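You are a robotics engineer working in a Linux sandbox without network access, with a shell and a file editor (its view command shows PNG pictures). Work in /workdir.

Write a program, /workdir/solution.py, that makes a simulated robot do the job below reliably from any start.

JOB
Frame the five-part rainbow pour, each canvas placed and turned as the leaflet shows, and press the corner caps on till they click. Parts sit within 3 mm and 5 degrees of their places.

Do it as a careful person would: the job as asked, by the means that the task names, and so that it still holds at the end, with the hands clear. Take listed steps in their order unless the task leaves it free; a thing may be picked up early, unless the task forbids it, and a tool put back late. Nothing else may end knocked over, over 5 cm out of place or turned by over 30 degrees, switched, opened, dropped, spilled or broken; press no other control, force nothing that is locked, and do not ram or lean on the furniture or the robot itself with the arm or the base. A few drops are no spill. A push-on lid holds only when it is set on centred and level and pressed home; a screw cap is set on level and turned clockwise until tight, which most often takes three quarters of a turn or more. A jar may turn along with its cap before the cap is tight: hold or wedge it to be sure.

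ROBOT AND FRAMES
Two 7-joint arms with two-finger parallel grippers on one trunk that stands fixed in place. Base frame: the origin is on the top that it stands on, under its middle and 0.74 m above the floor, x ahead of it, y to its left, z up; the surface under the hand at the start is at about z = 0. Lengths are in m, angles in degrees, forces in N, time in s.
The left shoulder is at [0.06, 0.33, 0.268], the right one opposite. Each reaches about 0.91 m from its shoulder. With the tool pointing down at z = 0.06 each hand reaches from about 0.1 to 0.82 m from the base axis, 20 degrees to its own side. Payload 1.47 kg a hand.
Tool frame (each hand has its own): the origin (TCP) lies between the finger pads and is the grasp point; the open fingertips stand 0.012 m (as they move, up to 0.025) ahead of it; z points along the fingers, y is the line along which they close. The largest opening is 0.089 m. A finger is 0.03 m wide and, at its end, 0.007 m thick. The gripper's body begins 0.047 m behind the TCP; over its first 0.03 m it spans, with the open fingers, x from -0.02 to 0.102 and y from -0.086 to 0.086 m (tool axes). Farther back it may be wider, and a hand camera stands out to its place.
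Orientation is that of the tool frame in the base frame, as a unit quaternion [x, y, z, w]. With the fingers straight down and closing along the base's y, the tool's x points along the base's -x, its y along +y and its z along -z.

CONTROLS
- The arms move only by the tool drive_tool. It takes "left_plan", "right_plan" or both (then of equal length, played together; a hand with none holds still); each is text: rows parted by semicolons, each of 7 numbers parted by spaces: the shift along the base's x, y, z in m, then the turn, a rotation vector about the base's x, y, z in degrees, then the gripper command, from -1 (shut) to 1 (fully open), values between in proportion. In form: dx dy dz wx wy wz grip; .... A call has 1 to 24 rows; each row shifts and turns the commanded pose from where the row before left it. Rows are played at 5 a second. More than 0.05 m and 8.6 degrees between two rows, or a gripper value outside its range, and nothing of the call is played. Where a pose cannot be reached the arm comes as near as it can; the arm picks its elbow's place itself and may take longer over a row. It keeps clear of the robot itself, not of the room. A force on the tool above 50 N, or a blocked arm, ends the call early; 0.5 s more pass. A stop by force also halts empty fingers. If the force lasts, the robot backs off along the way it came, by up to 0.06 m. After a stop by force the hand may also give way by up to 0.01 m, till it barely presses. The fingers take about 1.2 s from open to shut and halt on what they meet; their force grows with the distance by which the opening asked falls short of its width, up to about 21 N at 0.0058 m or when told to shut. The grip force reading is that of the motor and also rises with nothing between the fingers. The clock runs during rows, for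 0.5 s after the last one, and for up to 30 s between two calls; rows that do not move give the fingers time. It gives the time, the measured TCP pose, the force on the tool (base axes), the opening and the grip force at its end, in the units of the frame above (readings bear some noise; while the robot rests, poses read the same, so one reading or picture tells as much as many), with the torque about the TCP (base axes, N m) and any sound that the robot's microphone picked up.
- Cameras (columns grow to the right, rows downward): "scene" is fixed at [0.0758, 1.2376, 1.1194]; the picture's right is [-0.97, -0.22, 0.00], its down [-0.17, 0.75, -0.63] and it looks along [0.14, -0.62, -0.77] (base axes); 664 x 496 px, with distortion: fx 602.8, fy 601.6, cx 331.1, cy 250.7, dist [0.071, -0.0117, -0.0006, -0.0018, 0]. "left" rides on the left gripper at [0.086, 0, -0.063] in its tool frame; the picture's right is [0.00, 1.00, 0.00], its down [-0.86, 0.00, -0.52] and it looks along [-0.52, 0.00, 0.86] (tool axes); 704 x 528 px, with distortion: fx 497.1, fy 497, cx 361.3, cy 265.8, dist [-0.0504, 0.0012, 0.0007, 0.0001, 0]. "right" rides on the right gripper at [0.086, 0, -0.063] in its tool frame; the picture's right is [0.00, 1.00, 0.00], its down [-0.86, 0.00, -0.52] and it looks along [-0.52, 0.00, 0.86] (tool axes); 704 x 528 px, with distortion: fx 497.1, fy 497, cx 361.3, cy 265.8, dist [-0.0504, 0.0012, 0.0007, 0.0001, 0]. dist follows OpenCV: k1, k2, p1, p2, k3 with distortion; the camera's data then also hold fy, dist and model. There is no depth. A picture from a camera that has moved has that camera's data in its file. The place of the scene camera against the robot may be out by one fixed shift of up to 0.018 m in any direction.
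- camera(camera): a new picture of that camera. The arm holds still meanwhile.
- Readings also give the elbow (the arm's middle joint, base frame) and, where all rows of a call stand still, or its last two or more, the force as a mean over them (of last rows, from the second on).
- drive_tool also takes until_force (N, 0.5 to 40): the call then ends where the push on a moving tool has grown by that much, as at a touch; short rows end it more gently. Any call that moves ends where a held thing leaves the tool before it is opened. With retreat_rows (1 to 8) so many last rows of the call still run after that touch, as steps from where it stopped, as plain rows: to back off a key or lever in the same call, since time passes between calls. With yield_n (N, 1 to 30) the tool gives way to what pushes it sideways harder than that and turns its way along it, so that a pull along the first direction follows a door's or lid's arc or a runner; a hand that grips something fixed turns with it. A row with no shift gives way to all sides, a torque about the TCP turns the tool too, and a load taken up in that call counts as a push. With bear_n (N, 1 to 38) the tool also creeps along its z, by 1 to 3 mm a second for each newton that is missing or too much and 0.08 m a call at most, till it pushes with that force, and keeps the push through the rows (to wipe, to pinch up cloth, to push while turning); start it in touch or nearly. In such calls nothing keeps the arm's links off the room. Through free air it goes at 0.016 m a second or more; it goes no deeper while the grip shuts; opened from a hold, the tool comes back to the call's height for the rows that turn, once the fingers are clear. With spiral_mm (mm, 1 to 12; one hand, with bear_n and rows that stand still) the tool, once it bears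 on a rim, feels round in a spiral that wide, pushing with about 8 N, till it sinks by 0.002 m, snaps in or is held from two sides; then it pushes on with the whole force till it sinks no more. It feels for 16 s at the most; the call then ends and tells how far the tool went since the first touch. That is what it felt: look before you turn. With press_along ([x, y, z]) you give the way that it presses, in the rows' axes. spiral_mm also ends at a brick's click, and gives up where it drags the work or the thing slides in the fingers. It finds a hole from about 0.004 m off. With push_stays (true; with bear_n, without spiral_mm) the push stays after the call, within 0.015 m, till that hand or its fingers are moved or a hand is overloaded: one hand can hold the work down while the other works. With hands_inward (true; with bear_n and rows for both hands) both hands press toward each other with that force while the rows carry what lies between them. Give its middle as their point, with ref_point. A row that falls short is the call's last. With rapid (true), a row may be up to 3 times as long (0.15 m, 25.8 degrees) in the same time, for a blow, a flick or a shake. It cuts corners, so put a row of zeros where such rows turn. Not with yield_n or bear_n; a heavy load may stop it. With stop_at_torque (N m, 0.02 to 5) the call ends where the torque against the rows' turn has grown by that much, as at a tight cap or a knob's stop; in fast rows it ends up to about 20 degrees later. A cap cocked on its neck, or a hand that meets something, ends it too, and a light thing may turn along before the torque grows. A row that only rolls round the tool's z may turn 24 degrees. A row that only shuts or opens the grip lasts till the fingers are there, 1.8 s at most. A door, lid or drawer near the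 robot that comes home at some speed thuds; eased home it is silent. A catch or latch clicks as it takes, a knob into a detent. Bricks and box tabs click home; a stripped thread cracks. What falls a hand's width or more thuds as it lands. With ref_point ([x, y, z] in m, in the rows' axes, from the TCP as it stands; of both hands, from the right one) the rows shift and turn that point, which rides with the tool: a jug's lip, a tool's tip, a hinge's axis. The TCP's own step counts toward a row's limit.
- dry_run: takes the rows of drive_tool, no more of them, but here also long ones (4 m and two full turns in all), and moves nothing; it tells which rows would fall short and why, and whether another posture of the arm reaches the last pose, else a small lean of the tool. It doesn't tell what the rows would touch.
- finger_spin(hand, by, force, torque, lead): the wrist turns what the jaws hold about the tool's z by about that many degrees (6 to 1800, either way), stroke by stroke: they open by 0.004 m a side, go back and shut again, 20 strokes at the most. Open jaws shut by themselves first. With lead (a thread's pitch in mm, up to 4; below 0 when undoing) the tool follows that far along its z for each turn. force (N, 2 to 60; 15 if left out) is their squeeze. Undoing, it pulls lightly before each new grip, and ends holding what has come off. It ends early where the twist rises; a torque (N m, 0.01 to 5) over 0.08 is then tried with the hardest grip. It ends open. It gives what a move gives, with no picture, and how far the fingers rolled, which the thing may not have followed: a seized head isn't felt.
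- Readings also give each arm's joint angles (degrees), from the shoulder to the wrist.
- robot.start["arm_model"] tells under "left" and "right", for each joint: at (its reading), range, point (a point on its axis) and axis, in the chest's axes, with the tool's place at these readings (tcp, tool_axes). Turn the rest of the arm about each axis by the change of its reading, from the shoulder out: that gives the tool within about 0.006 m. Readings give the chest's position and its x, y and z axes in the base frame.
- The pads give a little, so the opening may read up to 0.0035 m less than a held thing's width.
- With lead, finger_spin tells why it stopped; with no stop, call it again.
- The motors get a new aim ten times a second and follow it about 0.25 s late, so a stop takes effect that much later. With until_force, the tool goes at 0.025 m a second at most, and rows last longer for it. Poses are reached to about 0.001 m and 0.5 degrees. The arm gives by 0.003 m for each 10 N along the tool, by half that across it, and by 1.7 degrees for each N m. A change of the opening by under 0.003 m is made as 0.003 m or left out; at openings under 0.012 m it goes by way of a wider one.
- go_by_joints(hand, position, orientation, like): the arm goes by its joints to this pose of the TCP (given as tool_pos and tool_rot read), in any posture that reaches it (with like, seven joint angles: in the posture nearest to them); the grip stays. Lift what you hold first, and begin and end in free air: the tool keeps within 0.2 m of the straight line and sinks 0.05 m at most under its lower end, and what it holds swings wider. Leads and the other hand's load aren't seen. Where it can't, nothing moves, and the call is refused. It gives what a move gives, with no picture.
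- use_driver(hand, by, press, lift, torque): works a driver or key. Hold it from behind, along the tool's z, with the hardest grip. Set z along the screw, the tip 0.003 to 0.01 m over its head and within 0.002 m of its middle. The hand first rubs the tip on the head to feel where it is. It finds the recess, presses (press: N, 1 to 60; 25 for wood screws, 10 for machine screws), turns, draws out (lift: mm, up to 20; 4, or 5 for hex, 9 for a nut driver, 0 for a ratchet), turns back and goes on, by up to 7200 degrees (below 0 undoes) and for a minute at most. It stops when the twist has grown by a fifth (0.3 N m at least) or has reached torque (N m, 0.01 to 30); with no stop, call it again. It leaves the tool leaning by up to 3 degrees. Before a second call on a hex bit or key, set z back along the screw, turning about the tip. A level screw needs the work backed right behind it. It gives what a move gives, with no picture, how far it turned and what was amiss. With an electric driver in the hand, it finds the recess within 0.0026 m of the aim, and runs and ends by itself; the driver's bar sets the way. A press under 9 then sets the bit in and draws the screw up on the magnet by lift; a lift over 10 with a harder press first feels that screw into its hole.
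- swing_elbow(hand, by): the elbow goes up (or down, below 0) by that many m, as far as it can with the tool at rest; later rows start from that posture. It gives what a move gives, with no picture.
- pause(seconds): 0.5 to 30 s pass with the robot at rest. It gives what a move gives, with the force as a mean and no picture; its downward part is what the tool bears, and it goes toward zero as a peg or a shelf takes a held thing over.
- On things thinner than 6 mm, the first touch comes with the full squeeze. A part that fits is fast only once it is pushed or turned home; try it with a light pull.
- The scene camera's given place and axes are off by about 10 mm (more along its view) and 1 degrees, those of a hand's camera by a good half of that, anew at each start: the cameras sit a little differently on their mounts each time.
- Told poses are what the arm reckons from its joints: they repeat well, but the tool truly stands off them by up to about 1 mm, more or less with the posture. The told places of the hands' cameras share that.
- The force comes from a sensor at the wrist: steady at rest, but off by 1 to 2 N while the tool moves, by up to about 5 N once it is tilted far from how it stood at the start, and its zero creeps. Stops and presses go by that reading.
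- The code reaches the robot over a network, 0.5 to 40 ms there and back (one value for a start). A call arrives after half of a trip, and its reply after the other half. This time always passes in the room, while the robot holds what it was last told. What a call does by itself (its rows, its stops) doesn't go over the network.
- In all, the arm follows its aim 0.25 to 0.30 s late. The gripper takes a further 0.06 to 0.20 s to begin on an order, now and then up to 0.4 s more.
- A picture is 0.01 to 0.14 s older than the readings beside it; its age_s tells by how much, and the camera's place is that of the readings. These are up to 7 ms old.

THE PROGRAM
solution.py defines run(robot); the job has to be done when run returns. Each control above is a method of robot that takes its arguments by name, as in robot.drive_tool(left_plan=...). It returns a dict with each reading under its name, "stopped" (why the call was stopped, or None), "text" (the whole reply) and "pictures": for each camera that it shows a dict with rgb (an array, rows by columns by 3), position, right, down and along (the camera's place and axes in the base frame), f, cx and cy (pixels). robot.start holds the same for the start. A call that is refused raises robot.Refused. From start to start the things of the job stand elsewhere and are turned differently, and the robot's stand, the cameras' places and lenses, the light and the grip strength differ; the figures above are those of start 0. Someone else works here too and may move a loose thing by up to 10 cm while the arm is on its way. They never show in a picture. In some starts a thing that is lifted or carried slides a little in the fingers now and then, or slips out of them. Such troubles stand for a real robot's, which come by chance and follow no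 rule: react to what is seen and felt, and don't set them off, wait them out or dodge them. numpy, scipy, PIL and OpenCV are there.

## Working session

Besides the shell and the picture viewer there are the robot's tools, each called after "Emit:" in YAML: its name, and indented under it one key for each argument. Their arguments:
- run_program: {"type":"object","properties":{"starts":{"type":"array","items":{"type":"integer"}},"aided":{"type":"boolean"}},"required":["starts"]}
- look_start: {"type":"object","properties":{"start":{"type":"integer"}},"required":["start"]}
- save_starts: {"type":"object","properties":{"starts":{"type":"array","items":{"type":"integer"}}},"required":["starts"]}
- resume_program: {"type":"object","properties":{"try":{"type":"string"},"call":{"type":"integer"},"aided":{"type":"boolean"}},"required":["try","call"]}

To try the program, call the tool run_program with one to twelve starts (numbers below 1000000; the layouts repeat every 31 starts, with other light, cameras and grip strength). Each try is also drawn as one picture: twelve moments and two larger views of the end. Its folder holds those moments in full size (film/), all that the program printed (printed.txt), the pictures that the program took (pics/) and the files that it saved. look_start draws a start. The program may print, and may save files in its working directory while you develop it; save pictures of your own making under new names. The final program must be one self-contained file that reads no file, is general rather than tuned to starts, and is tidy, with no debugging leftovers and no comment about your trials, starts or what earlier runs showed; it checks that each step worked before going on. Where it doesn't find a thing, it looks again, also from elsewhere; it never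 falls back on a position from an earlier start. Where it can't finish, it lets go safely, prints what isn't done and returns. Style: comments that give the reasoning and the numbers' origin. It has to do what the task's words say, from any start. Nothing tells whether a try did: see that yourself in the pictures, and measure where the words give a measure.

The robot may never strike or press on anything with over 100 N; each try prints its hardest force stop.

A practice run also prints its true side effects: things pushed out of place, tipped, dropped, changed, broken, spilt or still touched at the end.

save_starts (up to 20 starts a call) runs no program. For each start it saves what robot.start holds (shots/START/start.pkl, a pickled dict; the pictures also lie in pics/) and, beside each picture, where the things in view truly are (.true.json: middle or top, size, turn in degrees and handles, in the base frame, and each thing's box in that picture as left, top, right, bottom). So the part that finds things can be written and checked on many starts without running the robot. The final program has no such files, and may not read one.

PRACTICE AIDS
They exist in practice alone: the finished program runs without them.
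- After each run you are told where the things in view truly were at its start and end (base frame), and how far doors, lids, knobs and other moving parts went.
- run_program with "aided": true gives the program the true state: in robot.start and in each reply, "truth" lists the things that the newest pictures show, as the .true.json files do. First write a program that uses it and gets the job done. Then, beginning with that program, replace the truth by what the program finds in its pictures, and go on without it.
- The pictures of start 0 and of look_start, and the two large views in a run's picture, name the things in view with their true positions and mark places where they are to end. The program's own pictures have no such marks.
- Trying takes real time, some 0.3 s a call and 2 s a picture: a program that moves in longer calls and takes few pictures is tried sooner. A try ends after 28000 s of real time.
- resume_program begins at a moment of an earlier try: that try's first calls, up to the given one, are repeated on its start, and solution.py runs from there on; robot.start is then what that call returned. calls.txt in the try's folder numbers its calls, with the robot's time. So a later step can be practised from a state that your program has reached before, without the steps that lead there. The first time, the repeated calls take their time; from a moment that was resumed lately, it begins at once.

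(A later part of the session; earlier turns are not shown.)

```bash
cd /workdir && cat src/60_table.py
```

```text
# ---------------------------------------------------------------- knowing the table

HEADINGS = np.arange(0, 360, 30) * DEG
ALONE = np.eye(4)
CLOSE = spread(0.7, 0.7, 0.7)  # by which one picture may differ from the mean of several


class Table:
    """Where everything lies, found and kept up to date with the two hands' cameras."""

    def __init__(self, arms, room):
        self.arms, self.room = arms, room
        self.board, self.tape = Part("board"), Part("tape")
        self.parts = [Part("canvas", colour) for colour in COLOURS] + [
            Part(kind) for kind in ["long rail"] * 2 + ["short rail"] * 2 + ["cap"] * 4]
        self.seated = {}  # each part that sits on the board, and its pose in the board's frame
        self.views = []  # of the latest search
        self.top = np.vstack([BASES, (0, 0)])  # places that are known to be on the table

    def known(self, but=()):
        but = [*but, *(self.seated if self.board.pose is None else ())]
        return [p for p in [self.board, self.tape] + self.parts
                if p.pose is not None and p not in but]

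    def frame(self):
        """The board and what sits on it, as one rigid group."""
        return [(self.board.shape, ALONE)] + [(p.shape, on) for p, on in self.seated.items()]

    def put(self, part, place):
        part.pose = place
        corners = carry(place, part.shape.rim(1, 0))[:, :2]
        self.top = cv2.convexHull(np.vstack([self.top, corners]).astype(np.float32))[:, 0]
        if part is not self.tape:
            self.room.widen(corners)
        if part is self.board:
            for seated, on in self.seated.items():
                seated.pose = place @ on

    def lose(self, part):
        if part.pose is not None:
            part.last_seen, part.pose = part.pose, None

    def hiders(self, views, but):
        return [(p.shape, p.pose) for p in self.known(but)] + [
            (view.arm.part.shape, view.tool @ view.arm.hold) for view in views if view.arm.part]

    def measure(self, part, views, leeway, start=None, **options):
        """Fit a part's outline; for the board, also that of all that sits on it, with its play."""
        whole = part is self.board
        if whole and self.seated:
            options["blur"] = 0.4 * MM
        hiders = self.hiders(views, [part, *(self.seated if whole else ())])
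        return fit(views, self.frame() if whole else [(part.shape, ALONE)],
                   part.pose if start is None else start, leeway, hiders, **options)

    def look_at(self, points, distance, arms=None, headings=HEADINGS, **options):
        """A picture of some points, by the arm that gets there best; None if neither does."""
        offers = [(arm.viewpoint(points, distance, headings, **options), arm)
                  for arm in arms or self.arms if not arm.part]
        offers = [(offer[0] + norm(np.mean(points, 0) - arm.chain.shoulder), arm, *offer[1:])
                  for offer, arm in offers if offer]
        for _, arm, posture, tool in sorted(offers, key=lambda offer: offer[0]):
            try:
                arm.travel(posture, tool)
            except Setback as setback:
                print("A viewpoint is left out:", setback)
                continue
            if arm.planner(OPEN).slack(posture[None], CARRY_HEIGHT)[0] > 0:
                arm.grip(OPEN)  # wide open, the fingers hide least
            return arm.look()
        return None

    def look_round(self, points, distance):
        """Pictures of some points from above and from two unlike sides, as far as the arms get."""
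        views = [self.look_at(points, distance)]
        for _ in range(2):
            used = np.array([yaw_of(view.tool) for view in views[1:] if view])
            headings = [h for h in HEADINGS if np.all(np.abs(wrap(used - h)) > 80 * DEG)]
            views.append(self.look_at(points, distance, headings=headings, tilts=(0, 8)))
        return [view for view in views if view]

    # ---- finding

    def board_pattern(self):
        """The board's pattern, less what the seated parts hide, and with their own colours."""
        groups = []
        for bits, points in pattern(self.board):
            for part, on in self.seated.items():
                gap = box_gap(carry(inv(on), points), part.shape.centre, part.shape.half)
                points = points[gap > (0.012 if bits == DARK else 0.002)]
            if len(points):
                groups.append((bits, points))
        own = [(pattern(p)[0][0], carry(on, pattern(p)[0][1])) for p, on in self.seated.items()]
        if not own:
            return groups
        anything = functools.reduce(lambda a, b: a | b, [bits for bits, _ in own], DARK)
        return [(anything, pattern(self.board)[0][1])] + groups + own

    def covered(self, view, bits):
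        """Mask of the pixels in which the leaflet or a known thing with one of these colours stands."""
        solids = [carry(p.pose, piece) for p in self.known() if colours(p) & bits
                  for piece in p.shape.pieces[int(p is self.board and not bits & DARK):]]
        if self.room.leaflet is not None:
            solids.append(carry(self.room.leaflet, LEAFLET_CORNERS * (1, 0.85, 1)))
        return view.cover(solids, 3) & view.shown

    def novel(self, view, part):
        """The picture's classes for finding a part that may lie on or against known things."""
        bit = pattern(part)[0][0]
        return view.classes | np.where(self.covered(view, bit), PLAIN, NEW * (view.classes & bit > 0))

    def take_in(self, view, wanted):
        """Find the wanted parts in a picture. Returns places of their colours that are left over."""
        leftover = []
        for name in dict.fromkeys(part.name for part in wanted):
            alike = [part for part in wanted if part.name == name and part.pose is None]
            while alike:
                part = alike.pop()
                if part.strayed:
                    leftover += [(part, np.median(points, 0)) for points, _ in patches(
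                        view, self.novel(view, part), NEW, LEAST_AREA[part.kind] / 3)]
                    break
                classes = np.where(self.covered(view, ANY), PLAIN, view.classes)
                groups = self.board_pattern() if part is self.board else pattern(part)
                places, others = spot(view, classes, part, groups)
                if part.last_seen is not None:  # the board: it may only have been nudged
                    places.append(part.last_seen)
                if not any(self.accept(part, view, place) for place in places):
                    if part is not self.tape:
                        leftover += [(part, p) for p in others + [p[:3, 3] for p in places]]
                    break
        return leftover

    def accept(self, part, view, place):
        """Take a find if the picture shows nearly all of it and its outline lies on edges."""
        if view.sees(carry(place, part.shape.rim(0.01, 0.01))).mean() < 0.8:
            return False
        result = self.measure(part, [view], part.leeway(4, 1 if view.arm.calibrated else 6), place)
        if result.share < 0.7 or self.reach(result.pose[:3, 3]) > 0.9:  # false finds show about 0.5
            return False
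        self.put(part, level(result.pose))
        return True

    def examine(self, part, near):
        """Find how a strayed part lies near a place: it may have tipped, or lie on something."""
        size = part.shape.half.max() + 0.02
        views = self.look_round(near + grid(span(0.8 * size, 3), span(0.8 * size, 3), 0),
                                0.13 + 1.5 * size)
        pictures = [(view, self.novel(view, part)) for view in views]
        found = [points for view, classes in pictures
                 for points, _ in patches(view, classes, NEW, LEAST_AREA[part.kind] / 6)
                 if norm(points - near).min() < size + 0.02]
        if len(views) < 2 or not found:
            return
        part.tip(0)
        groups = [(NEW, pattern(part)[0][1])] + pattern(part)
        place, share = match(pictures, groups, guesses_in(np.vstack(found)), lifted=True)
        trace("match", part.name, place[:3, 3] / MM, tilt_of(place) / DEG, share)
        if share[0] < 0.25:
            return
        fits = []
        for quarters, heading in ATTITUDES[part.kind]:
            part.tip(quarters)
            start = place @ flat(0, 0, heading * DEG)
            for mm in (4, 2):  # from unlike postures, the pictures disagree by about 1 mm
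                start = self.measure(part, views, part.leeway(mm, mm, True), start, blur=0.6 * MM).pose
            shares = [self.measure(part, [view], CLOSE, start).share for view in views]
            fits.append((np.mean([s for s in shares if s > 0] or 0), quarters, start))
        trace("attitudes", np.array([f[0] for f in fits]))
        share, quarters, place = max(fits, key=lambda one: one[0])
        if part.kind == "cap" and quarters != 1:  # its outline is much the same either way up
            bore = [fit([view], [(BORE, ALONE)], fits[1][2], CLOSE).share for view in views]
            share, quarters, place = fits[int(np.median(bore) > 0.62)]  # glints show 0.4 at most
        trace("examined", share, quarters, place[:3, 3] / MM, yaw_of(place) / DEG, tilt_of(place) / DEG)
        part.tip(quarters)
        foot = carry(place, part.shape.rim(1, 0))[:, 2]
        if share > 0.55 and foot.min() > -5 * MM:
            self.put(part, level(place) if foot.max() < 4 * MM else place)

    def search(self, wanted, around=(0.38, 0.1), reuse=False):
        """Look over the table, outward from a place, till the leaflet and these parts are found.

        Patches of a wanted colour are looked at first. A second round looks from closer by and
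        from other sides.
        """
        def missing():
            return self.room.leaflet is None or any(p.pose is None for p in wanted)

        earlier, self.views = self.views if reuse else [], []
        for distance, headings in ((0.52, HEADINGS), (0.36, HEADINGS + 15 * DEG)):
            unseen = grid(np.arange(-0.06, 0.85, 0.04), span(1.08, 55), 0.01)
            unseen, leads, followed = unseen[self.reach(unseen) < 0.8], [], [np.full(3, 9.0)]
            while missing():
                unseen = unseen[self.room.gaps(unseen, unknown=False) > 0.01]
                leads = [(part, p) for part, p in leads if part.pose is None
                         and self.may_lie(part, p) and norm(np.array(followed) - p).min() > 0.05]
                if earlier:
                    view = earlier.pop(0)
                elif leads:
                    part, place = leads.pop(np.argmin([norm(p[:2] - around) for _, p in leads]))
                    followed.append(place)
                    if part.strayed:
                        self.examine(part, place)
                        continue
                    size = min(part.shape.half.max(), 0.1) + 0.01
                    view = self.look_at(place + grid(span(size, 3), span(size, 3), 0),
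                                        distance * (0.6 + 4 * size), headings=headings)
                elif len(unseen):
                    worth = np.exp(-norm(unseen[:, :2] - around) / 0.15)
                    close = norm(unseen[:, None] - unseen) < 0.28 * distance
                    chosen = close[np.argmax(close @ worth)]
                    view = self.look_at(unseen[chosen], distance, headings=headings)
                    unseen = unseen[~chosen]
                else:
                    break
                if view:
                    self.views.append(view)
                    if self.room.leaflet is None:
                        self.room.set_leaflet(spot_leaflet(view))
                    leads += self.take_in(view, [self.tape] + wanted)
                    inner = cv2.erode(view.shown.astype(np.uint8), np.ones((41, 41), np.uint8))
                    steep = unit(view.camera[:3, 3] - unseen)[:, 2] > 0.6
                    unseen = unseen[~(steep & (view.lookup(inner, view.pixels(unseen)) > 0))]
        return not missing()

    def may_lie(self, part, point):
        """Whether a place is within reach and, unless the part has strayed, clear of all others."""
        return (self.reach(point) < 0.82 and point[0] > -0.08 and self.room.gaps(point, unknown=False) > 0
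                and (part.strayed or self.gaps(point[None])[0] > 0.005))

    def reach(self, points):
        return np.minimum(*(arm.distance(points) for arm in self.arms))

    def gaps(self, points, but=()):
        """Distance of points from the known parts, on the level."""
        gaps = [box_gap(carry(inv(p.pose), points)[:, :2], p.shape.centre[:2], p.shape.half[:2])
                for p in self.known(but)]
        return np.min(gaps + [np.ones(len(points))], 0)

    def has_room(self, part, place):
        """Whether a part can be laid at a place, with 30 mm round it for the fingers."""
        rim, board = carry(place, part.shape.rim(0.015, 0.01)), self.board
        if board.pose is None:  # it was pushed or moved: most likely by little, at most by 0.1 m
            if box_gap(carry(inv(board.last_seen), rim), 0, board.shape.half).min() < 0.11:
                return False
        return (self.gaps(rim, [part]).min() > 0.03 and self.room.gaps(rim).min() > 0.04
                and self.on_top(rim))

    def over_board(self, points):
        board = self.board
        place = board.last_seen if board.pose is None else board.pose
        return box_gap(carry(inv(place), points)[:, :2], 0, board.shape.half[:2]) < 0.005

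    def on_top(self, points):
        return all(cv2.pointPolygonTest(self.top, (float(x), float(y)), True) > -0.02
                   for x, y, _ in points)

    def slides_freely(self, shift):
        """Whether the board keeps a finger's room from other parts along a shift, and 8 mm from
        the robot and the leaflet, or as much as it has now."""
        rim = carry(self.board.pose, self.board.shape.rim(0.01, 0.005))
        rims = np.linspace(rim, rim + shift, 2 + int(norm(shift) / 0.01))
        gaps = np.array([(self.gaps(rim, [self.board, *self.seated]).min(), self.room.gaps(rim).min())
                         for rim in rims])
        return np.all(gaps >= np.minimum(gaps[0], (0.016, 0.008))) and self.on_top(rims[-1])

    def ways_out(self, part):
        """Shifts that free a hemmed-in part and run it into nothing, the most freeing first."""
        points = np.vstack([carry(p.pose, p.shape.skin) for p in self.known([part])])
        points, offers = points[points[:, 2] > part.pose[2, 3] + 5 * MM], []
        for shift in 0.035 * rot(2, HEADINGS + yaw_of(part.pose))[:, :, 0]:
            places = [pose(share * shift) @ part.pose for share in np.linspace(0, 1, 8)]
            rims = [carry(place, part.shape.rim(0.015, 0.01)) for place in places]
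            gaps = [min(box_gap(carry(inv(place), points)[:, :2], 0, part.shape.half[:2]).min(),
                        self.room.gaps(rim).min() / 3) for place, rim in zip(places, rims)]
            if min(gaps) > min(gaps[0], 0) - MM and self.on_top(rims[-1]):
                offers.append((gaps[-1] - gaps[0], shift))
        return [shift for gain, shift in sorted(offers, key=lambda o: -o[0]) if gain > 3 * MM]

    def calibrate(self, arm):
        """Find how the camera sits on the hand, by seeing the board from several sides.

        The mount may be off by 15 mm and a degree, and the pins leave 0.5 mm of play. Its turn
        about the line of sight hardly shows here; that is read off the parts in the fingers.
        """
        blocks = carry(self.board.pose, grid(np.arange(-2, 3) * PITCH, 0, BLOCK_TOP))
        middle = blocks[np.argmin(np.abs(arm.distance(blocks) - 0.36) + 0.3 * norm(blocks - blocks[2]))]
        away = np.arctan2(*(middle - arm.chain.shoulder)[1::-1])
        views = [self.look_at(middle + grid(span(0.02, 2), span(0.02, 2), 0), distance, [arm],
                              away + DEG * (turn + span(30, 5)), tilts=tilts)
                 for distance, turn, tilts in ((0.36, -100, (15, 0, 31)), (0.18, -110, (0, 15)),
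                                               (0.2, 0, (0, 15, 31)), (0.18, 110, (0, 15)),
                                               (0.32, 90, (15, 0, 31)))]
        views = [view for view in views if view]
        if len(views) < 3:
            raise Setback(f"the {arm.side} camera cannot see the board from enough sides")
        for scale in (1, 1, 0.5):
            result = self.measure(self.board, views, scale * spread(5, 5, yaw=1),
                                  mount_leeway=scale * spread(4, 4, 8, 0.5, 0.5))
            arm.mount = arm.mount @ result.mount
            self.put(self.board, result.pose)
        if result.share < 0.68:
            arm.mount = MOUNT
            self.lose(self.board)
            raise Setback(f"the {arm.side} camera's pictures of the board do not agree")
        arm.calibrated = True
        self.views += views
```

```bash
cd /workdir && cat src/70_handling.py
```

```text
# ---------------------------------------------------------------- picking up and carrying

# How each kind is held: the width between the pads; the opening to come down and to let go with,
# which fits the 16 mm between a canvas and a rail; the opening to hold with; the height of the
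# tips over the part's foot; the headings; the most lean; and places along the part with what each
# one costs. A rail that is held off its middle, or with a corner of the pads, is apt to swing.
# A canvas gives, and springs back slowly. It gets half the full squeeze; with less, the jaws hunt.
Grip = collections.namedtuple("Grip", "width loose tight tips headings lean offsets")
GRIPS = {
    "canvas": Grip(0.040, 0.057, 0.036, 0.003, (90, -90), 36, {0: 0, 0.02: 0.5}),
    "long rail": Grip(0.018, 0.022, 0, 0.007, (0, 180), 12, {0: 0, 0.02: 1.5, 0.04: 8}),
    "short rail": Grip(0.018, 0.022, 0, 0.007, (0, 180), 24, {0: 0, 0.025: 0.4, 0.05: 1.2}),
    "cap": Grip(0.016, 0.026, 0, 0.003, range(0, 360, 30), 45, {0: 0, 0.01: 3}),
}
# Close to the robot or the leaflet, or to get into a gap, the tool leans about the line along which
# it closes. Close to other parts, its tips stay higher. Both cost something.
LEANS = {0: 0, 12: 0.9, 24: 2.5, 36: 4.5, 45: 7}
SHALLOW = {0: 0, 5 * MM: 8, 8 * MM: 16}
Grasp = collections.namedtuple("Grasp", "cost tool")  # tool: its pose in the part's frame
# The share of its outline that has to lie on edges. A rail that is 10 mm off still shows 0.6.
SURE = {"canvas": 0.55, "long rail": 0.72, "short rail": 0.72, "cap": 0.5}


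def both_ways(costs):
    return [(s * value, cost) for value, cost in costs.items() for s in ((1, -1) if value else (1,))]


def on_corner(lean, opening):
    """A leaning tool's pose, from the low corner of its tips; without a lean, from their middle."""
    return (pose(turn=rot(1, lean * DEG) @ FINGERS_DOWN)
            @ pose((0.015 * np.sign(lean), 0, -fingertip(opening))))


def grasps(part):
    """The ways to hold a part, the cheapest first. Among others, it may be held by its top only."""
    grip, found = GRIPS[part.kind], []
    headings = range(0, 360, 90) if part.kind == "cap" and not part.round else grip.headings
    leans = {lean: cost * 36 / min(grip.lean, 36) for lean, cost in LEANS.items() if lean <= grip.lean}
    for heading, (offset, a), (lean, b), (shallow, c) in itertools.product(
            headings, both_ways(grip.offsets), both_ways(leans), SHALLOW.items()):
        if not (part.kind == "cap" and offset and lean):
            corner = np.sign(lean) * 0.015 * (1 - abs(lean) / 45)  # from the middle of their touch
            found.append(Grasp(a + b + c, flat(0, 0, heading * DEG, grip.tips + shallow)
                               @ flat(offset + corner, 0) @ on_corner(lean, grip.width)))
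    return sorted(found, key=lambda grasp: grasp.cost)


def grip_on(part):
    grip = GRIPS[part.kind]
    return grip._replace(loose=0.025) if part.quarters else grip


def turning(part, sense):
    """Grasps for turning a tipped part about its x, and the pose to let it go in: on its edge, past
    its tipping point at 42 to 48 degrees, and turned as far as the fingers stay over the table.

    A rail is held by its top. A cap is held with one corner of the tips, which start out leaning
    the other way.
    """
    upright = on_corner(0, GRIPS[part.kind].width)
    if part.kind == "cap":
        turn, lean = 62 * DEG, pose(part.shape.centre, rot(0, -sense * 45 * DEG))
        ways = [Grasp(0, lean @ flat(0, -sense * 0.01, heading * DEG, -4.5 * MM) @ upright)
                for heading in (90, -90)]
    else:
        turn = 52 * DEG
        ways = [Grasp(cost, flat(offset, 0, heading * DEG, 0.012) @ upright) for heading in (0, 180)
                for offset, cost in both_ways({0: 0, 0.02: 3})]
    return ways, pose(part.shape.half[1] * np.sin(turn) * UP, rot(0, sense * turn))


def presses(part):
    """The ways to set the shut tips on a part. Pushed on its rim, a cap cocks and jams; so flat
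    tips cover its whole top, and leaning ones bear on its middle with their low edge."""
    ways = [(0.3 * abs(shift) / 0.005, 0, shift) for shift in span(0.005, 3)]
    ways += [(3 + cost, lean, 0) for lean, cost in both_ways(LEANS) if 0 < abs(lean) < 45]
    return sorted((Grasp(cost, flat(0, 0, heading, 2 * part.shape.half[2]) @ flat(shift, 0)
                         @ on_corner(lean, 0))
                   for cost, lean, shift in ways for heading in HEADINGS), key=lambda way: way.cost)


class Handling:
    """Takes parts from where they lie to where they are wanted."""

    def __init__(self, table):
        self.table, self.arms = table, table.arms
        self.costs = {}  # of strokes, kept while nothing moves

    def hand_gap(self, part, tool):
        """How far the hand, loosely open round a part, keeps off all other parts."""
        points = [carry(p.pose, p.shape.skin) for p in self.table.known([part])
                  if norm(p.pose[:2, 3] - tool[:2, 3]) < p.shape.half.max() + 0.15]
        points, hand = carry(inv(tool), np.vstack(points + [UP])), LINK_BALLS[-1]
        gaps = [box_gap(points, c, half) for c, half, _ in fingers(grip_on(part).loose).boxes]
        return min(np.min(gaps), (norm(points[:, None] - hand[:, :3]) - hand[:, 3]).min())

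    def stroke(self, arm, part, grasp, place):
        """Posture and cost for an arm to hold a part so at a place; None if it cannot."""
        tool = place @ grasp.tool
        among = part.pose @ grasp.tool if part in self.table.seated else tool  # these move as one
        if arm.distance(tool[:3, 3]) > 0.87 or self.hand_gap(part, among) < 1.5 * MM:
            return None
        planner = arm.planner(grip_on(part).loose, part.shape, inv(grasp.tool), other_rests=AWAY)
        return planner.stroke(tool)

    def cost(self, arm, part, grasp, place):
        key = (arm.side, part.kind, part.quarters, *np.round(place @ grasp.tool, 3).ravel())
        if key not in self.costs:
            stroke = self.stroke(arm, part, grasp, place)
            stretch = arm.distance(place[:3, 3]) - 0.5  # stretched, it is soft
            self.costs[key] = stroke[1] + 3 * max(stretch, 0) if stroke else np.inf
        return self.costs[key]

    def best_move(self, part, *stations, ways=None):
        """The cheapest (cost, arm, grasp, places) that serves one of each station's places."""
        best = (np.inf, None, None, None)
        for grasp, arm in itertools.product(ways or grasps(part), self.arms):
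            cost, places = grasp.cost, []
            for station in stations:
                if cost >= best[0] - 0.3:
                    break
                costs = [self.cost(arm, part, grasp, place) for place in station]
                cost, places = cost + min(costs), places + [station[np.argmin(costs)]]
            else:
                best = min(best, (cost, arm, grasp, places), key=lambda move: move[0])
        return best

    def hover(self, arm, part, grasp, place):
        stroke = self.stroke(arm, part, grasp, place)
        if stroke is None:
            raise Setback(f"the {arm.side} arm cannot get at the {part.name}")
        small = arm.part and part.kind == "cap"  # on the frame, it could roll into a gap
        arm.travel(stroke[0], over(place @ grasp.tool), self.table.over_board if small else None)

    def remeasure(self, part, view):
        """Measure a lying part anew; if it is not where it was, it counts as lost."""
        lifted = part.pose[2, 3] != 0
        result = self.table.measure(part, [view], part.leeway(2.5, 1.5 if lifted else 0.5, lifted))
        if result.share < SURE[part.kind]:
            self.table.lose(part)
            raise Setback(f"the {part.name} is no longer where it was")
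        self.table.put(part, result.pose if lifted else level(result.pose))

    def close_on(self, arm, part, grasp):
        goal = part.pose @ grasp.tool
        arm.drive(raised(goal, 0.025))
        if arm.feel(goal, 6):
            self.table.lose(self.table.board if part in self.table.seated else part)
            raise Setback(f"the fingers met something on their way down to the {part.name}")
        arm.grip(GRIPS[part.kind].tight)

    def pick(self, arm, part, grasp):
        grip = grip_on(part)
        if part.kind == "long rail":  # from over its middle, the camera sees neither end
            ends = carry(part.pose, grid((-PIN_X, PIN_X), 0, 0.01))
            end = ends[np.argmin(np.abs(arm.distance(ends) - HANDY))]
            heading = yaw_of(part.pose @ grasp.tool)
            view = self.table.look_at(end + grid(span(0.012, 2), span(0.012, 2), 0), 0.17, [arm],
                                      heading + DEG * span(40, 5))
            if view:
                self.remeasure(part, view)
        if arm.opening > grip.loose:
            arm.grip(grip.loose)
        self.hover(arm, part, grasp, part.pose)
        arm.grip(grip.loose)
        self.remeasure(part, arm.look())
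        self.close_on(arm, part, grasp)
        if not arm.holds or abs(arm.width - grip.width) > 4.5 * MM:
            self.table.lose(part)
            raise Setback(f"the fingers did not close on the {part.name}")
        # The jaws centre the part and turn it square; along them it stays where it lay.
        shift, turn = between(inv(grasp.tool), inv(arm.pose) @ part.pose)
        arm.part, arm.hold = part, inv(grasp.tool)
        arm.hold = pose(arm.hold[:3, 3] + shift * (1, 0, 1), rot(1, turn[1]) @ arm.hold[:3, :3])
        self.table.lose(part)
        arm.withdraw()

    def free_place(self, part, holders):
        """The nearest free place where each (arm, grasps) holds the part with ease and with room."""
        near = (part.last_seen if part.pose is None else part.pose)[:3, 3]
        spots = grid(np.arange(0.15, 0.7, 0.025), span(0.7, 57), 0)
        reach = np.array([arm.distance(spots) for arm, _ in holders])
        spots = spots[np.argsort(0.15 * norm(spots - near) + np.abs(reach - HANDY).max(0))]
        places = (flat(x, y, yaw) for x, y, _ in spots for yaw in np.arange(8) * 45 * DEG)
        best = np.inf, None
        for count, place in enumerate(p for p in places if self.table.has_room(part, p)):
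            cost = sum(min(120 * max(0.045 - self.hand_gap(part, place @ grasp.tool), 0)
                           + self.cost(arm, part, grasp, place) for grasp in ways)
                       for arm, ways in holders)
            best = min(best, (cost, place), key=lambda offer: offer[0])
            if best[0] < 0.02 * count or count > 1500:  # the longer it takes, the less choosy
                break
        if best[1] is None:
            raise Setback(f"there is no free place for the {part.name}")
        return best[1]

    def lay_down(self, arm, place, aside=0.0):
        part = arm.part
        self.hover(arm, part, Grasp(0, inv(arm.hold)), place)
        self.check_hold(arm, arm.look())
        arm.drive(raised(place, 0.02) @ inv(arm.hold))
        arm.feel(raised(place, -1.5 * MM) @ inv(arm.hold), 3)
        self.let_go(arm, level(arm.pose @ arm.hold), aside)

    def let_go(self, arm, place, aside=0.0):
        """Open and withdraw. From a part on its edge, the fingers go off the way its top falls."""
        part, arm.part = arm.part, None
        self.table.put(part, place)
        arm.grip(grip_on(part).loose)
        if aside:
            way = 0.3 * UP - unit(arm.aim[:3, 2] * (1, 1, 0))
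            arm.drive(pose(aside * way) @ arm.aim, step=0.003)
        arm.withdraw()

    def turn_up(self, part):
        """Tip a fallen part by a quarter turn toward upright. Then it has to be examined anew."""
        places = [part.pose @ flat(0, 0, heading) for heading in (HEADINGS if part.round else [0])]
        offers = []
        for sense in {1: (-1,), 2: (-1, 1), 3: (1,)}[part.quarters]:
            ways, on_edge = turning(part, sense)
            offers.append((*self.best_move(part, places, ways=ways), on_edge))
        _, arm, grasp, places, on_edge = min(offers, key=lambda offer: offer[0])
        if arm is None:  # too hemmed in for that
            return self.shift(part, [way for way in ways if way.cost == 0])
        part.pose = places[0]
        place = self.free_place(part, [(arm, [Grasp(0, on_edge @ grasp.tool)])])
        trace("== turn", part.name, part.quarters, arm.side, place[:2, 3])
        self.pick(arm, part, grasp)
        self.lay_down(arm, place @ on_edge, aside=0 if part.kind == "cap" else 0.02)
        return self.table.lose(part)

    def shift(self, part, ways, taker=None):
        """Lay a part down in the open, where it can be taken anew in one of these ways."""
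        _, arm, grasp, _ = self.best_move(part, [part.pose])
        if arm is None:
            return self.drag(part)
        place = self.free_place(part, [(arm, [grasp]), (taker or arm, ways)])
        trace("== relay", part.name, arm.side, (taker or arm).side, place[:2, 3], grasp.cost)
        self.pick(arm, part, grasp)
        return self.lay_down(arm, place)

    def drag(self, part):
        """Draw a part that no grasp gets at away from its neighbours, the shut tips on its top."""
        for shift in self.table.ways_out(part):
            _, arm, way, _ = self.best_move(part, [part.pose], [pose(shift) @ part.pose],
                                            ways=presses(part))
            if arm:
                break
        else:
            raise Setback(f"no arm gets at the {part.name}")
        trace("== drag", part.name, arm.side, shift / MM, way.cost)
        arm.grip(0)
        self.hover(arm, part, way, part.pose)
        goal = part.pose @ way.tool
        self.table.lose(part)
        arm.drive(raised(goal, 0.012))
        if arm.feel(raised(goal, -4 * MM), 3):
            arm.drive(pose(shift) @ arm.aim, step=0.004, bear_n=5, press_along=[0, 0, -1])
        arm.withdraw()

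    def check_hold(self, arm, view):
        """Measure how the part sits in the fingers, and tell whether it is seen there at all.

        It can only slide and swing between the pads, and most likely it has done neither. They
        hold it square; so if it looks askew, it is the camera that is turned.
        """
        pads, part = pose((0, 0, 0.018)), arm.part
        shape = canvas_shape(arm.width) if part.kind == "canvas" else part.shape
        things = [(shape, inv(pads) @ arm.hold)]
        measure = functools.partial(fit, [view], things,
                                    mount_leeway=spread(yaw=0.35 * (part.kind != "cap")))
        result = measure(view.tool @ pads, spread(0.7, 0.4, 0.5, 0.1, 0.25, 0.08))
        trace("hold", result.share, np.concatenate(between(pads, inv(view.tool) @ result.pose)) / spread(1, 1, 1, 1, 1, 1))
        if result.share < 0.85:
            slid = max((measure(view.tool @ raised(pads, down * MM), spread(3, 0.4, 2, 0.1, 4, 0.08))
                        for down in (-4, 0, 4, 8, 12)), key=lambda other: other.share)
            trace("slid", slid.share, np.concatenate(between(pads, inv(view.tool) @ slid.pose)) / spread(1, 1, 1, 1, 1, 1))
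            if slid.share > result.share + 0.15:
                result = slid
        if result.share < SURE[part.kind] - 0.08:  # the fingers shade some of its edges
            return False
        arm.hold, arm.mount = inv(view.tool) @ result.pose @ things[0][1], arm.mount @ result.mount
        return True

    def check_board(self, view):
        """Measure the board with all that sits on it, and then alone: the parts have some play."""
        table, board = self.table, self.table.board
        result = table.measure(board, [view], spread(2, 2, 0.5, yaw=0.4), level(board.pose))
        trace("board", result.share, np.concatenate(between(board.pose, result.pose))[[0, 1, 2, 5]] / (MM, MM, MM, DEG))
        if result.share < 0.6:  # it may have been pushed
            pushed = table.measure(board, [view], spread(7, 7, 0.5, yaw=2), level(board.pose))
            trace("pushed", pushed.share)
            result = pushed if pushed.share > 0.72 else result
        if result.share < 0.45:
            table.lose(board)
            raise Setback("the board is no longer where it was")
        alone = fit([view], [(board.shape, ALONE)], result.pose, spread(0.8, 0.8, 0.3, yaw=0.15),
                    table.hiders([view], [board]))
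        trace("alone", alone.share, np.concatenate(between(result.pose, alone.pose))[[0, 1, 2, 5]] / (MM, MM, MM, DEG), alone.pose[:3, 3] / MM, yaw_of(alone.pose) / DEG)
        table.put(board, alone.pose if alone.share > 0.6 else result.pose)
```

```bash
cd /workdir && cat src/80_job.py
```

```text
# ---------------------------------------------------------------- fitting the parts

# How high over its seat a part first meets its block or pins, and the turns that leave it alike.
ENTRY = {"canvas": BLOCK_TOP - BOARD_TOP, "long rail": PIN_TOP - BOARD_TOP,
         "short rail": PIN_TOP - BOARD_TOP - RAIL_HEIGHT / 2,
         "cap": PIN_TOP - BOARD_TOP - RAIL_HEIGHT}
# How high over its seat it is let go. A canvas only sinks over its block once it has sprung back
# from the grip; a cap slips on freely till 2 mm are left, and would then slide in the fingers.
RELEASE = {"canvas": ENTRY["canvas"] - MM, "long rail": 0.5 * MM, "short rail": 0.5 * MM,
           "cap": 2.5 * MM}
ALIKE = {"canvas": (0,), "long rail": (0, 180), "short rail": (0, 180), "cap": range(0, 360, 30)}
PROUD = 1.5 * MM  # a cap stands this high till it is pressed
# Circles (x, y, radius) round the arms' columns and the mast in which no hand can stand upright.
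CROWDED = np.array([(*BASES[0], 0.155), (*BASES[1], 0.155), (0, 0, 0.125)])
# How far past its entry a part is eased by feel, and where (mm) it is tried while it bears on
# something. A cap: on a spiral with 1.2 mm between its points and its turns. A rail: to and fro
# across it, which also swings its second hole about the pin that the first has found.
EASED = {"long rail": 0.012, "short rail": 0.014, "cap": 0.0055}
SPIRAL = [0.19 * a * rot(2, a)[0, :2] for a in np.sqrt(12.6 * np.arange(1, 20))]
ZIGZAG = [(along, across) for along in (0, 1.2, -1.2) for across in (1, 2, 0.7, -0.7, -2, -1, 0)]


class Assembly(Handling):
    """Sets parts into their seats on the board."""

    def places(self, part, seat):
        return [self.table.board.pose @ seat.pose @ flat(0, 0, turn * DEG)
                for turn in ALIKE[part.kind]]

    def sight(self, arm, on_board):
        """Measure the held part and the board in one picture, so that the camera's own errors
        drop out, and return the part's place."""
        view, table = arm.look(), self.table
        if not self.check_hold(arm, view):
            raise Setback(f"the {arm.part.name} does not lie in the fingers as it should")
        self.check_board(view)
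        place = table.board.pose @ on_board
        if arm.part.kind == "cap":  # by now, little but the pin itself shows of the board
            pin = fit([view], [(PIN_END, ALONE)], place, spread(1, 1))
            trace("pin", pin.share, (inv(place) @ pin.pose)[:3, 3] / MM, pin.pose[:3, 3] / MM)
            if pin.share > 0.6:
                place = pin.pose
        return place

    def set_in(self, arm, seat, place):
        part, on_board = arm.part, inv(self.table.board.pose) @ place
        self.hover(arm, part, Grasp(0, inv(arm.hold)), place)
        place = self.sight(arm, on_board)
        outward = np.sign(on_board[:2, 1] @ on_board[:2, 3])  # for a rail, along its y
        for along in (0, 0) if part.kind == "cap" else (0, 0, 2, -2):
            arm.drive(raised(place, ENTRY[part.kind] + 0.014) @ inv(arm.hold))  # pin just in sight
            place = entered = self.sight(arm, on_board) @ flat(along * MM, 0)
            if part.kind != "canvas":  # a block's rounded edges take a canvas from 2 mm off
                probes = SPIRAL if part.kind == "cap" else np.multiply(ZIGZAG, (1, outward))
                entered = self.ease(arm, place, probes)
            if entered is not None:
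                break
        else:
            raise Setback(f"the {part.name} does not find its way onto the pins")
        arm.feel(raised(entered, RELEASE[part.kind]) @ inv(arm.hold), 6)
        height = (inv(place) @ arm.pose @ arm.hold)[2, 3]
        trace("down", (inv(place) @ arm.pose @ arm.hold)[:3, 3] / MM)
        if height > RELEASE[part.kind] + 3.5 * MM:
            raise Setback(f"the {part.name} does not go down into its place")
        if part.kind == "long rail":  # set outward against its pins, it leaves the short rails room
            arm.drive(pose(1.6 * MM * outward * place[:3, 1]) @ arm.aim)
        self.let_go(arm, raised(place, PROUD * (part.kind == "cap")))
        view = arm.look()
        seat.part, self.table.seated[part] = part, inv(self.table.board.pose) @ part.pose
        self.check_board(view)
        self.check_seat(seat, [view])

    def ease(self, arm, place, probes):
        """Ease the held part onto its pins; returns the place at which it went on, or None.

        A hole takes its pin from about 0.7 mm off, and the arm misses its aim by nearly as much.
        So the part goes down 2 mm at a time, and whenever it bears on something, it is rubbed
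        about under a push of 3 N till it hangs free again.
        """
        kind, tried, at, down = arm.part.kind, 0, place, 2.2 * MM
        free = arm.line_up(raised(place, ENTRY[kind] + 3.5 * MM) @ inv(arm.hold))
        trace("above", (inv(place) @ arm.pose @ arm.hold)[:2, 3] / MM, yaw_of(inv(place) @ arm.pose @ arm.hold) / DEG)
        while down < EASED[kind]:
            load = arm.weigh(raised(at, ENTRY[kind] - down) @ inv(arm.hold)) - free
            trace("peck", tried, down / MM, (inv(raised(place, ENTRY[kind])) @ arm.pose @ arm.hold)[:3, 3] / MM, load[:3] @ place[:3, :3], load[3:] @ place[:3, 1])
            # Resting, the readings scatter by 0.3 N and 0.03 N m. A pin that the hole's wall leans
            # on bears some load by friction. One end of a rail shows best by its torque: it bears
            # only 1 N before the rail swings in the fingers.
            most = 1 + 0.5 * norm(load[:2])
            if load[2] < most and (kind == "cap" or abs(load[3:] @ place[:3, 1]) < 0.08 * most):
                place = at = pose(0.3 * MM * load[:3] * (1, 1, 0)) @ at  # eased off the wall
                tried, down = 0, down + 2 * MM
            elif tried < len(probes):
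                at = place @ flat(*MM * probes[tried])
                tried, down = tried + 1, down + 0.4 * MM * np.clip(3 - load[2], -2, 2)
            else:
                arm.drive(raised(at, ENTRY[kind] + 3.5 * MM) @ inv(arm.hold))
                return None
        return at

    def check_seat(self, seat, views):
        """Make sure that a part lies in its seat, in case of doubt by more pictures from close by."""
        part, table = seat.part, self.table
        place = part.pose
        for _ in range(2):
            views = views or self.frame_views(carry(place, part.shape.rim(0.1, 0.01)),
                                              0.16 + part.shape.half.max())
            several = len(views) > 1  # a single picture cannot tell height from place
            result = table.measure(part, views, part.leeway(1.2, 2 if several else 0.6, several),
                                   place, blur=0.3 * MM)
            trace("seat", part.name, result.share, np.concatenate(between(place, result.pose)) / spread(1, 1, 1, 1, 1, 1))
            part.pose, views = result.pose, None
            if result.share > 0.5 and self.count_in(part, seat):
                return
        seat.part, seat.pressed = None, False
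        del table.seated[part]
        table.lose(part)
        raise Setback(f"the {part.name} is not seen to sit in its place")

    def frame_views(self, points, distance):
        """Pictures from several sides, each camera's place corrected by where it sees the frame."""
        board, views = self.table.board, []
        for view in self.table.look_round(points, distance):
            result = self.table.measure(board, [view], spread(2, 2, 1, yaw=0.3))
            if result.share > 0.45:
                view.tool = board.pose @ inv(result.pose) @ view.tool
                views.append(view)
        if not views:
            self.table.lose(board)
            raise Setback("the board is no longer where it was")
        return views

    def inspect(self, seats):
        """Go over a finished step and the canvases: setting one part in may unsettle another."""
        board = self.table.board
        views = self.frame_views(carry(board.pose, grid(span(0.17, 5), span(0.04, 2), 0.02)), 0.36)
        for seat in seats:
            seat.checked = False
            self.check_seat(seat, views)
            seat.checked = True

    def count_in(self, part, seat):
        """Take a part as seated if no corner of it is more than the task's 3 mm off."""
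        table, proud = self.table, PROUD * (part.kind == "cap" and not seat.pressed)
        corners = box_corners(part.shape.centre, part.shape.half * (UP if part.kind == "cap" else 1))
        for place in self.places(part, seat):
            play = inv(raised(place, proud)) @ part.pose
            if not part.quarters and norm(carry(play, corners) - corners).max() < 3 * MM:
                x, y = np.clip(play[:2, 3], -0.6 * MM, 0.6 * MM)  # all that blocks and pins allow
                seat.part, part.pose = part, place @ flat(x, y, z=proud)
                table.seated[part] = inv(table.board.pose) @ part.pose
                return True
        return False

    def make_room(self, seats):
        """If these seats lie too close to the robot for a hand, slide the frame off by as little
        as will do, holding it by the middle canvas. Tells whether it did."""
        table, board = self.table, self.table.board
        places = np.array([(board.pose @ seat.pose)[:2, 3] for seat in seats])
        shifts = grid(np.arange(0, 0.24, 0.01), span(0.12, 25), 0)
        apart = norm((shifts[:, None, :2] + places)[:, :, None] - CROWDED[:, :2])
        lack = np.maximum(CROWDED[:, 2] - apart, 0).max((1, 2)) + 0.05 * norm(shifts)
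        better = [k for k in np.argsort(lack) if lack[k] < lack[np.argmin(norm(shifts))] - 0.012]
        shift = next((shifts[k] for k in better if table.slides_freely(shifts[k])), None)
        handle = next((part for part in table.seated if part.colour == COLOURS[2]), None)
        if shift is None or handle is None:
            return False
        shallow = [Grasp(cost, raised(tool, 5 * MM)) for cost, tool in grasps(handle)]  # neighbours
        _, arm, grasp, _ = self.best_move(handle, [handle.pose], [pose(shift) @ handle.pose],
                                          ways=shallow)
        if arm is None:
            return False
        trace("== slide", arm.side, shift / MM, grasp.cost)
        arm.grip(GRIPS["canvas"].loose)
        self.hover(arm, handle, grasp, handle.pose)
        self.check_board(arm.look())
        self.close_on(arm, handle, grasp)
        try:
            arm.drive(pose(shift) @ arm.aim, step=0.005, until_force=20)
        finally:
            table.put(board, flat(*(arm.pose - handle.pose @ grasp.tool)[:2, 3]) @ board.pose)
            arm.grip(GRIPS["canvas"].loose)
        arm.withdraw()
        self.check_board(arm.look())
        return True

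    def press(self, seat):
        """Press a cap home with the shut fingertips, harder and harder till it clicks."""
        cap = seat.part
        _, arm, way, _ = self.best_move(cap, [cap.pose], ways=presses(cap))
        if arm is None:
            raise Setback("no arm gets at a cap to press it")
        arm.grip(GRIPS["cap"].loose)
        self.hover(arm, cap, way, cap.pose)
        view = arm.look()
        self.check_board(view)
        seen = self.table.measure(cap, [view], spread(1, 1, 0.5))
        goal = (seen.pose if seen.share > 0.6 else cap.pose) @ way.tool
        arm.grip(0)
        high, clicks = arm.aim, arm.clicks
        arm.drive(raised(goal, 0.01))
        free, force, top = arm.line_up(raised(goal, 4 * MM))[:3], np.zeros(3), goal
        # Push fits take up to 35 N, and the robot stops by itself at 50 N. The arm gives by
        # 0.4 mm a newton along the tool; giving way sideways keeps the push straight.
        for _ in range(20):
            goal = pose((*(0.12 * MM * force[:2]), -min(2.5, 0.4 * (45 - norm(force))) * MM)) @ goal
            force = arm.weigh(goal)[:3] - free
            trace("press", way.cost, (arm.pose - top)[:3, 3] / MM, force)
            if arm.clicks > clicks or norm(force) > 42:
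                break
        arm.drive(raised(arm.pose, 6 * MM), high)
        if arm.clicks == clicks:
            raise Setback("a cap did not click")
        seat.pressed = True
        self.table.seated[cap] = seat.pose


# ---------------------------------------------------------------- the job

PATIENCE = 20  # steps in a row without progress; a cap that falls on its head takes seven or more


class Job:
    def __init__(self, robot):
        self.room, readings = Room(), dict(robot.start)
        self.arms = [Arm(robot, side, self.room, readings) for side in ("left", "right")]
        self.arms[0].other, self.arms[1].other = self.arms[::-1]
        self.room.widen([arm.pose[:3, 3] for arm in self.arms])
        self.table = Table(self.arms, self.room)
        self.hands = Assembly(self.table)
        self.steps = leaflet_steps()
        self.surveyed = False

    def open_seats(self):
        """The seats still to be done in the leaflet's earliest unfinished step."""
        steps = ([seat for seat in step if not seat.done] for step in self.steps)
        return next((seats for seats in steps if seats), [])

    def progress(self):
        return sum(bool(seat.part) + seat.filled + seat.done for step in self.steps for seat in step)

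    def survey(self):
        table = self.table
        if self.room.leaflet is None:  # till it is found, the hands stay above its height
            for arm in self.arms:
                arm.drive(raised(arm.aim, max(LEAFLET[2] + 0.07 - arm.aim[2, 3], 0)), step=0.04)
        self.find_board()
        for arm in self.arms:
            if not arm.calibrated:
                table.calibrate(arm)
        table.search(table.parts, reuse=True)
        self.surveyed = True

    def find_board(self):
        board = self.table.board
        if board.pose is None:
            if not self.table.search([board]):
                raise Setback("the board or the leaflet is not to be found")
            # The bare board is the same both ways round: its top is the side toward the leaflet's.
            if not self.table.seated and abs(wrap(yaw_of(inv(self.room.leaflet) @ board.pose))) > np.pi / 2:
                self.table.put(board, board.pose @ flat(0, 0, np.pi))

    def advance(self):
        """Do the next thing that the state of the table calls for."""
        table, hands = self.table, self.hands
        hands.costs.clear()
        for arm in self.arms:
            self.free_hand(arm)
        if not self.surveyed:
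            self.survey()
        self.find_board()
        seats = [seat for seat in self.open_seats() if not seat.filled]
        parts = [p for p in table.parts if p not in table.seated and p.name in [s.name for s in seats]]
        capped = [seat for seat in seats if seat.part]
        lost = [part for part in parts if part.pose is None]
        if not seats:
            hands.inspect(list(dict.fromkeys(self.steps[0] + self.open_seats())))
        elif lost:
            self.find(lost[0], seats)
        elif capped:
            hands.press(capped[0])
        else:  # what has fallen may lie in the way of the rest, so it goes first
            fallen = [part for part in parts if part.quarters or part.pose[2, 3] != 0]
            if fallen or not hands.make_room(seats):
                self.bring(fallen or parts, seats)

    def find(self, part, seats):
        around = self.table.board.pose if part.last_seen is None else part.last_seen
        if not self.table.search([part], around[:2, 3]):
            part.last_seen = around  # the next search reckons with its lying any way up
            raise Setback(f"a {part.name} is not to be found")
        for seat in seats:  # it may have fallen into place
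            if seat.name == part.name and not seat.part:
                self.hands.count_in(part, seat)

    def bring(self, parts, seats):
        """Take the handiest of these parts to its seat, or a step on its way there."""
        hands = self.hands
        for part in parts:
            if part.quarters:
                return hands.turn_up(part)
        pairs = [(part, seat) for part in parts for seat in seats if part.name == seat.name]
        moves = [hands.best_move(part, [part.pose], hands.places(part, seat)) for part, seat in pairs]
        (cost, arm, grasp, places), (part, seat) = min(zip(moves, pairs), key=lambda m: m[0][0])
        if cost > 3:
            take = hands.best_move(part, [part.pose])
            give = hands.best_move(part, hands.places(part, seat))
            trace("relay?", cost, take[0], give[0])
            if give[1] is None:
                raise Setback(f"no arm gets at the place of the {part.name}")
            if cost > min(take[0], 5) + give[0] + 3:  # worth laying it down and taking it anew
                return hands.shift(part, [give[2]], give[1])
        trace("==", part.name, arm.side, cost, grasp.cost)
        hands.pick(arm, part, grasp)
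        return hands.set_in(arm, seat, places[1])

    def free_hand(self, arm):
        """After a setback: lift the hand clear, and lay down what it still holds."""
        if arm.part and not arm.holds:
            arm.part.last_seen, arm.part = arm.pose, None
        if not arm.part and arm.opening < arm.width - MM:
            arm.grip(arm.width + 0.01)
        if arm.pose[2, 3] < 0.085:
            arm.drive(raised(arm.aim, 0.1 - arm.aim[2, 3]))
        if arm.part:
            place = self.hands.free_place(arm.part, [(arm, [Grasp(0, inv(arm.hold))])])
            self.hands.lay_down(arm, place)

    def finish(self):
        for arm in self.arms:
            try:
                self.free_hand(arm)
                arm.travel(arm.rest(ASIDE))
            except (Setback, arm.robot.Refused) as setback:
                print("While clearing the hands:", setback)
        left = [seat.name for step in self.steps for seat in step if not seat.done]
        print("Not done: " + ", ".join(left) if left else "The frame is finished.")


def run(robot):
    job = Job(robot)
    best, tries = 0, 0
    try:
        while job.open_seats() and tries < PATIENCE:
            try:
                job.advance()
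            except (Setback, robot.Refused) as setback:
                print("Setback:", setback)
            progress = job.progress()
            best, tries = max(best, progress), 0 if progress > best else tries + 1
    finally:
        job.finish()
```

```bash
cd /workdir && ls runs | tail -8; ls runs/037_start17; cat tmp/lg.sh tmp/sum.sh; grep -n -i "force\b\|stopped\|Setback" runs/037_start17/log.txt | head -20; grep -n -i "above 50\|force" runs/037_start17/calls.txt | head
```

```text
035_start4
036_start8
037_start14
037_start17
037_start24
037_start25
037_start29
037_start9
calls.txt
film
film.png
log.txt
moves.txt
pics
printed.txt
solution.py
states.pkl
v0.pkl
v1.pkl
v10.pkl
v100.pkl
v101.pkl
v102.pkl
v103.pkl
v104.pkl
v105.pkl
v106.pkl
v107.pkl
v108.pkl
v109.pkl
v11.pkl
v110.pkl
v111.pkl
v112.pkl
v113.pkl
v114.pkl
v115.pkl
v116.pkl
v117.pkl
v118.pkl
v119.pkl
v12.pkl
v120.pkl
v121.pkl
v122.pkl
v123.pkl
v124.pkl
v125.pkl
v126.pkl
v127.pkl
v128.pkl
v129.pkl
v13.pkl
v130.pkl
v131.pkl
v132.pkl
v133.pkl
v134.pkl
v135.pkl
v136.pkl
v137.pkl
v138.pkl
v139.pkl
v14.pkl
v140.pkl
v141.pkl
v142.pkl
v15.pkl
v16.pkl
v17.pkl
v18.pkl
v19.pkl
v2.pkl
v20.pkl
v21.pkl
v22.pkl
v23.pkl
v24.pkl
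v25.pkl
v26.pkl
v27.pkl
v28.pkl
v29.pkl
v3.pkl
v30.pkl
v31.pkl
v32.pkl
v33.pkl
v34.pkl
v35.pkl
v36.pkl
v37.pkl
v38.pkl
v39.pkl
v4.pkl
v40.pkl
v41.pkl
v42.pkl
v43.pkl
v44.pkl
v45.pkl
v46.pkl
v47.pkl
v48.pkl
v49.pkl
v5.pkl
v50.pkl
v51.pkl
v52.pkl
v53.pkl
v54.pkl
v55.pkl
v56.pkl
v57.pkl
v58.pkl
v59.pkl
v6.pkl
v60.pkl
v61.pkl
v62.pkl
v63.pkl
v64.pkl
v65.pkl
v66.pkl
v67.pkl
v68.pkl
v69.pkl
v7.pkl
v70.pkl
v71.pkl
v72.pkl
v73.pkl
v74.pkl
v75.pkl
v76.pkl
v77.pkl
v78.pkl
v79.pkl
v8.pkl
v80.pkl
v81.pkl
v82.pkl
v83.pkl
v84.pkl
v85.pkl
v86.pkl
v87.pkl
v88.pkl
v89.pkl
v9.pkl
v90.pkl
v91.pkl
v92.pkl
v93.pkl
v94.pkl
v95.pkl
v96.pkl
v97.pkl
v98.pkl
v99.pkl
#!/bin/sh
# lg.sh RUN START [regex] [width]
cat /workdir/runs/$(printf %03d $1)_start$2/log.txt | sed 's/  */ /g;s/\[ /[/g;s/ \]/]/g' | grep -E "${3:-.}" | cut -c1-${4:-150}
#!/bin/sh
# sum.sh RUN : setbacks and specials of each start
for d in /workdir/runs/$(printf %03d $1)_start*; do echo "# ${d##*_}: pecks $(grep -c 'peck [1-9]' $d/log.txt) refused $(grep -c REFUSED $d/log.txt)"; grep -E "Setb|== (slide|turn|relay|drag)|examined|Error|While|A view" $d/log.txt | sed 's/  */ /g;s/\[ /[/g;s/ \]/]/g;s/Setback: /! /;s/stopped (.* hand): //' | cut -c1-${2:-70} | uniq -c | sed 's/^ *1 //;s/^ *//' | head -${3:-10}; done
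143:Setback: the fingers did not close on the short rail
250:Setback: right arm: stopped (right hand): the held thing left the tool; the commanded pose is now the measured one
255:A viewpoint is left out: left arm: stopped (left hand): the force on the tool passed its limit at 130 N (the readings are from after the stop); the commanded pose is now the measured one
261:Setback: right arm: it fell short of its aim
269:Setback: left arm: it fell short of its aim
276:Setback: left arm: it fell short of its aim
283:Setback: left arm: it fell short of its aim
301:Setback: left arm: stopped (left hand): the force on the tool passed its limit at 82 N (the readings are from after the stop); the commanded pose is now the measured one
```

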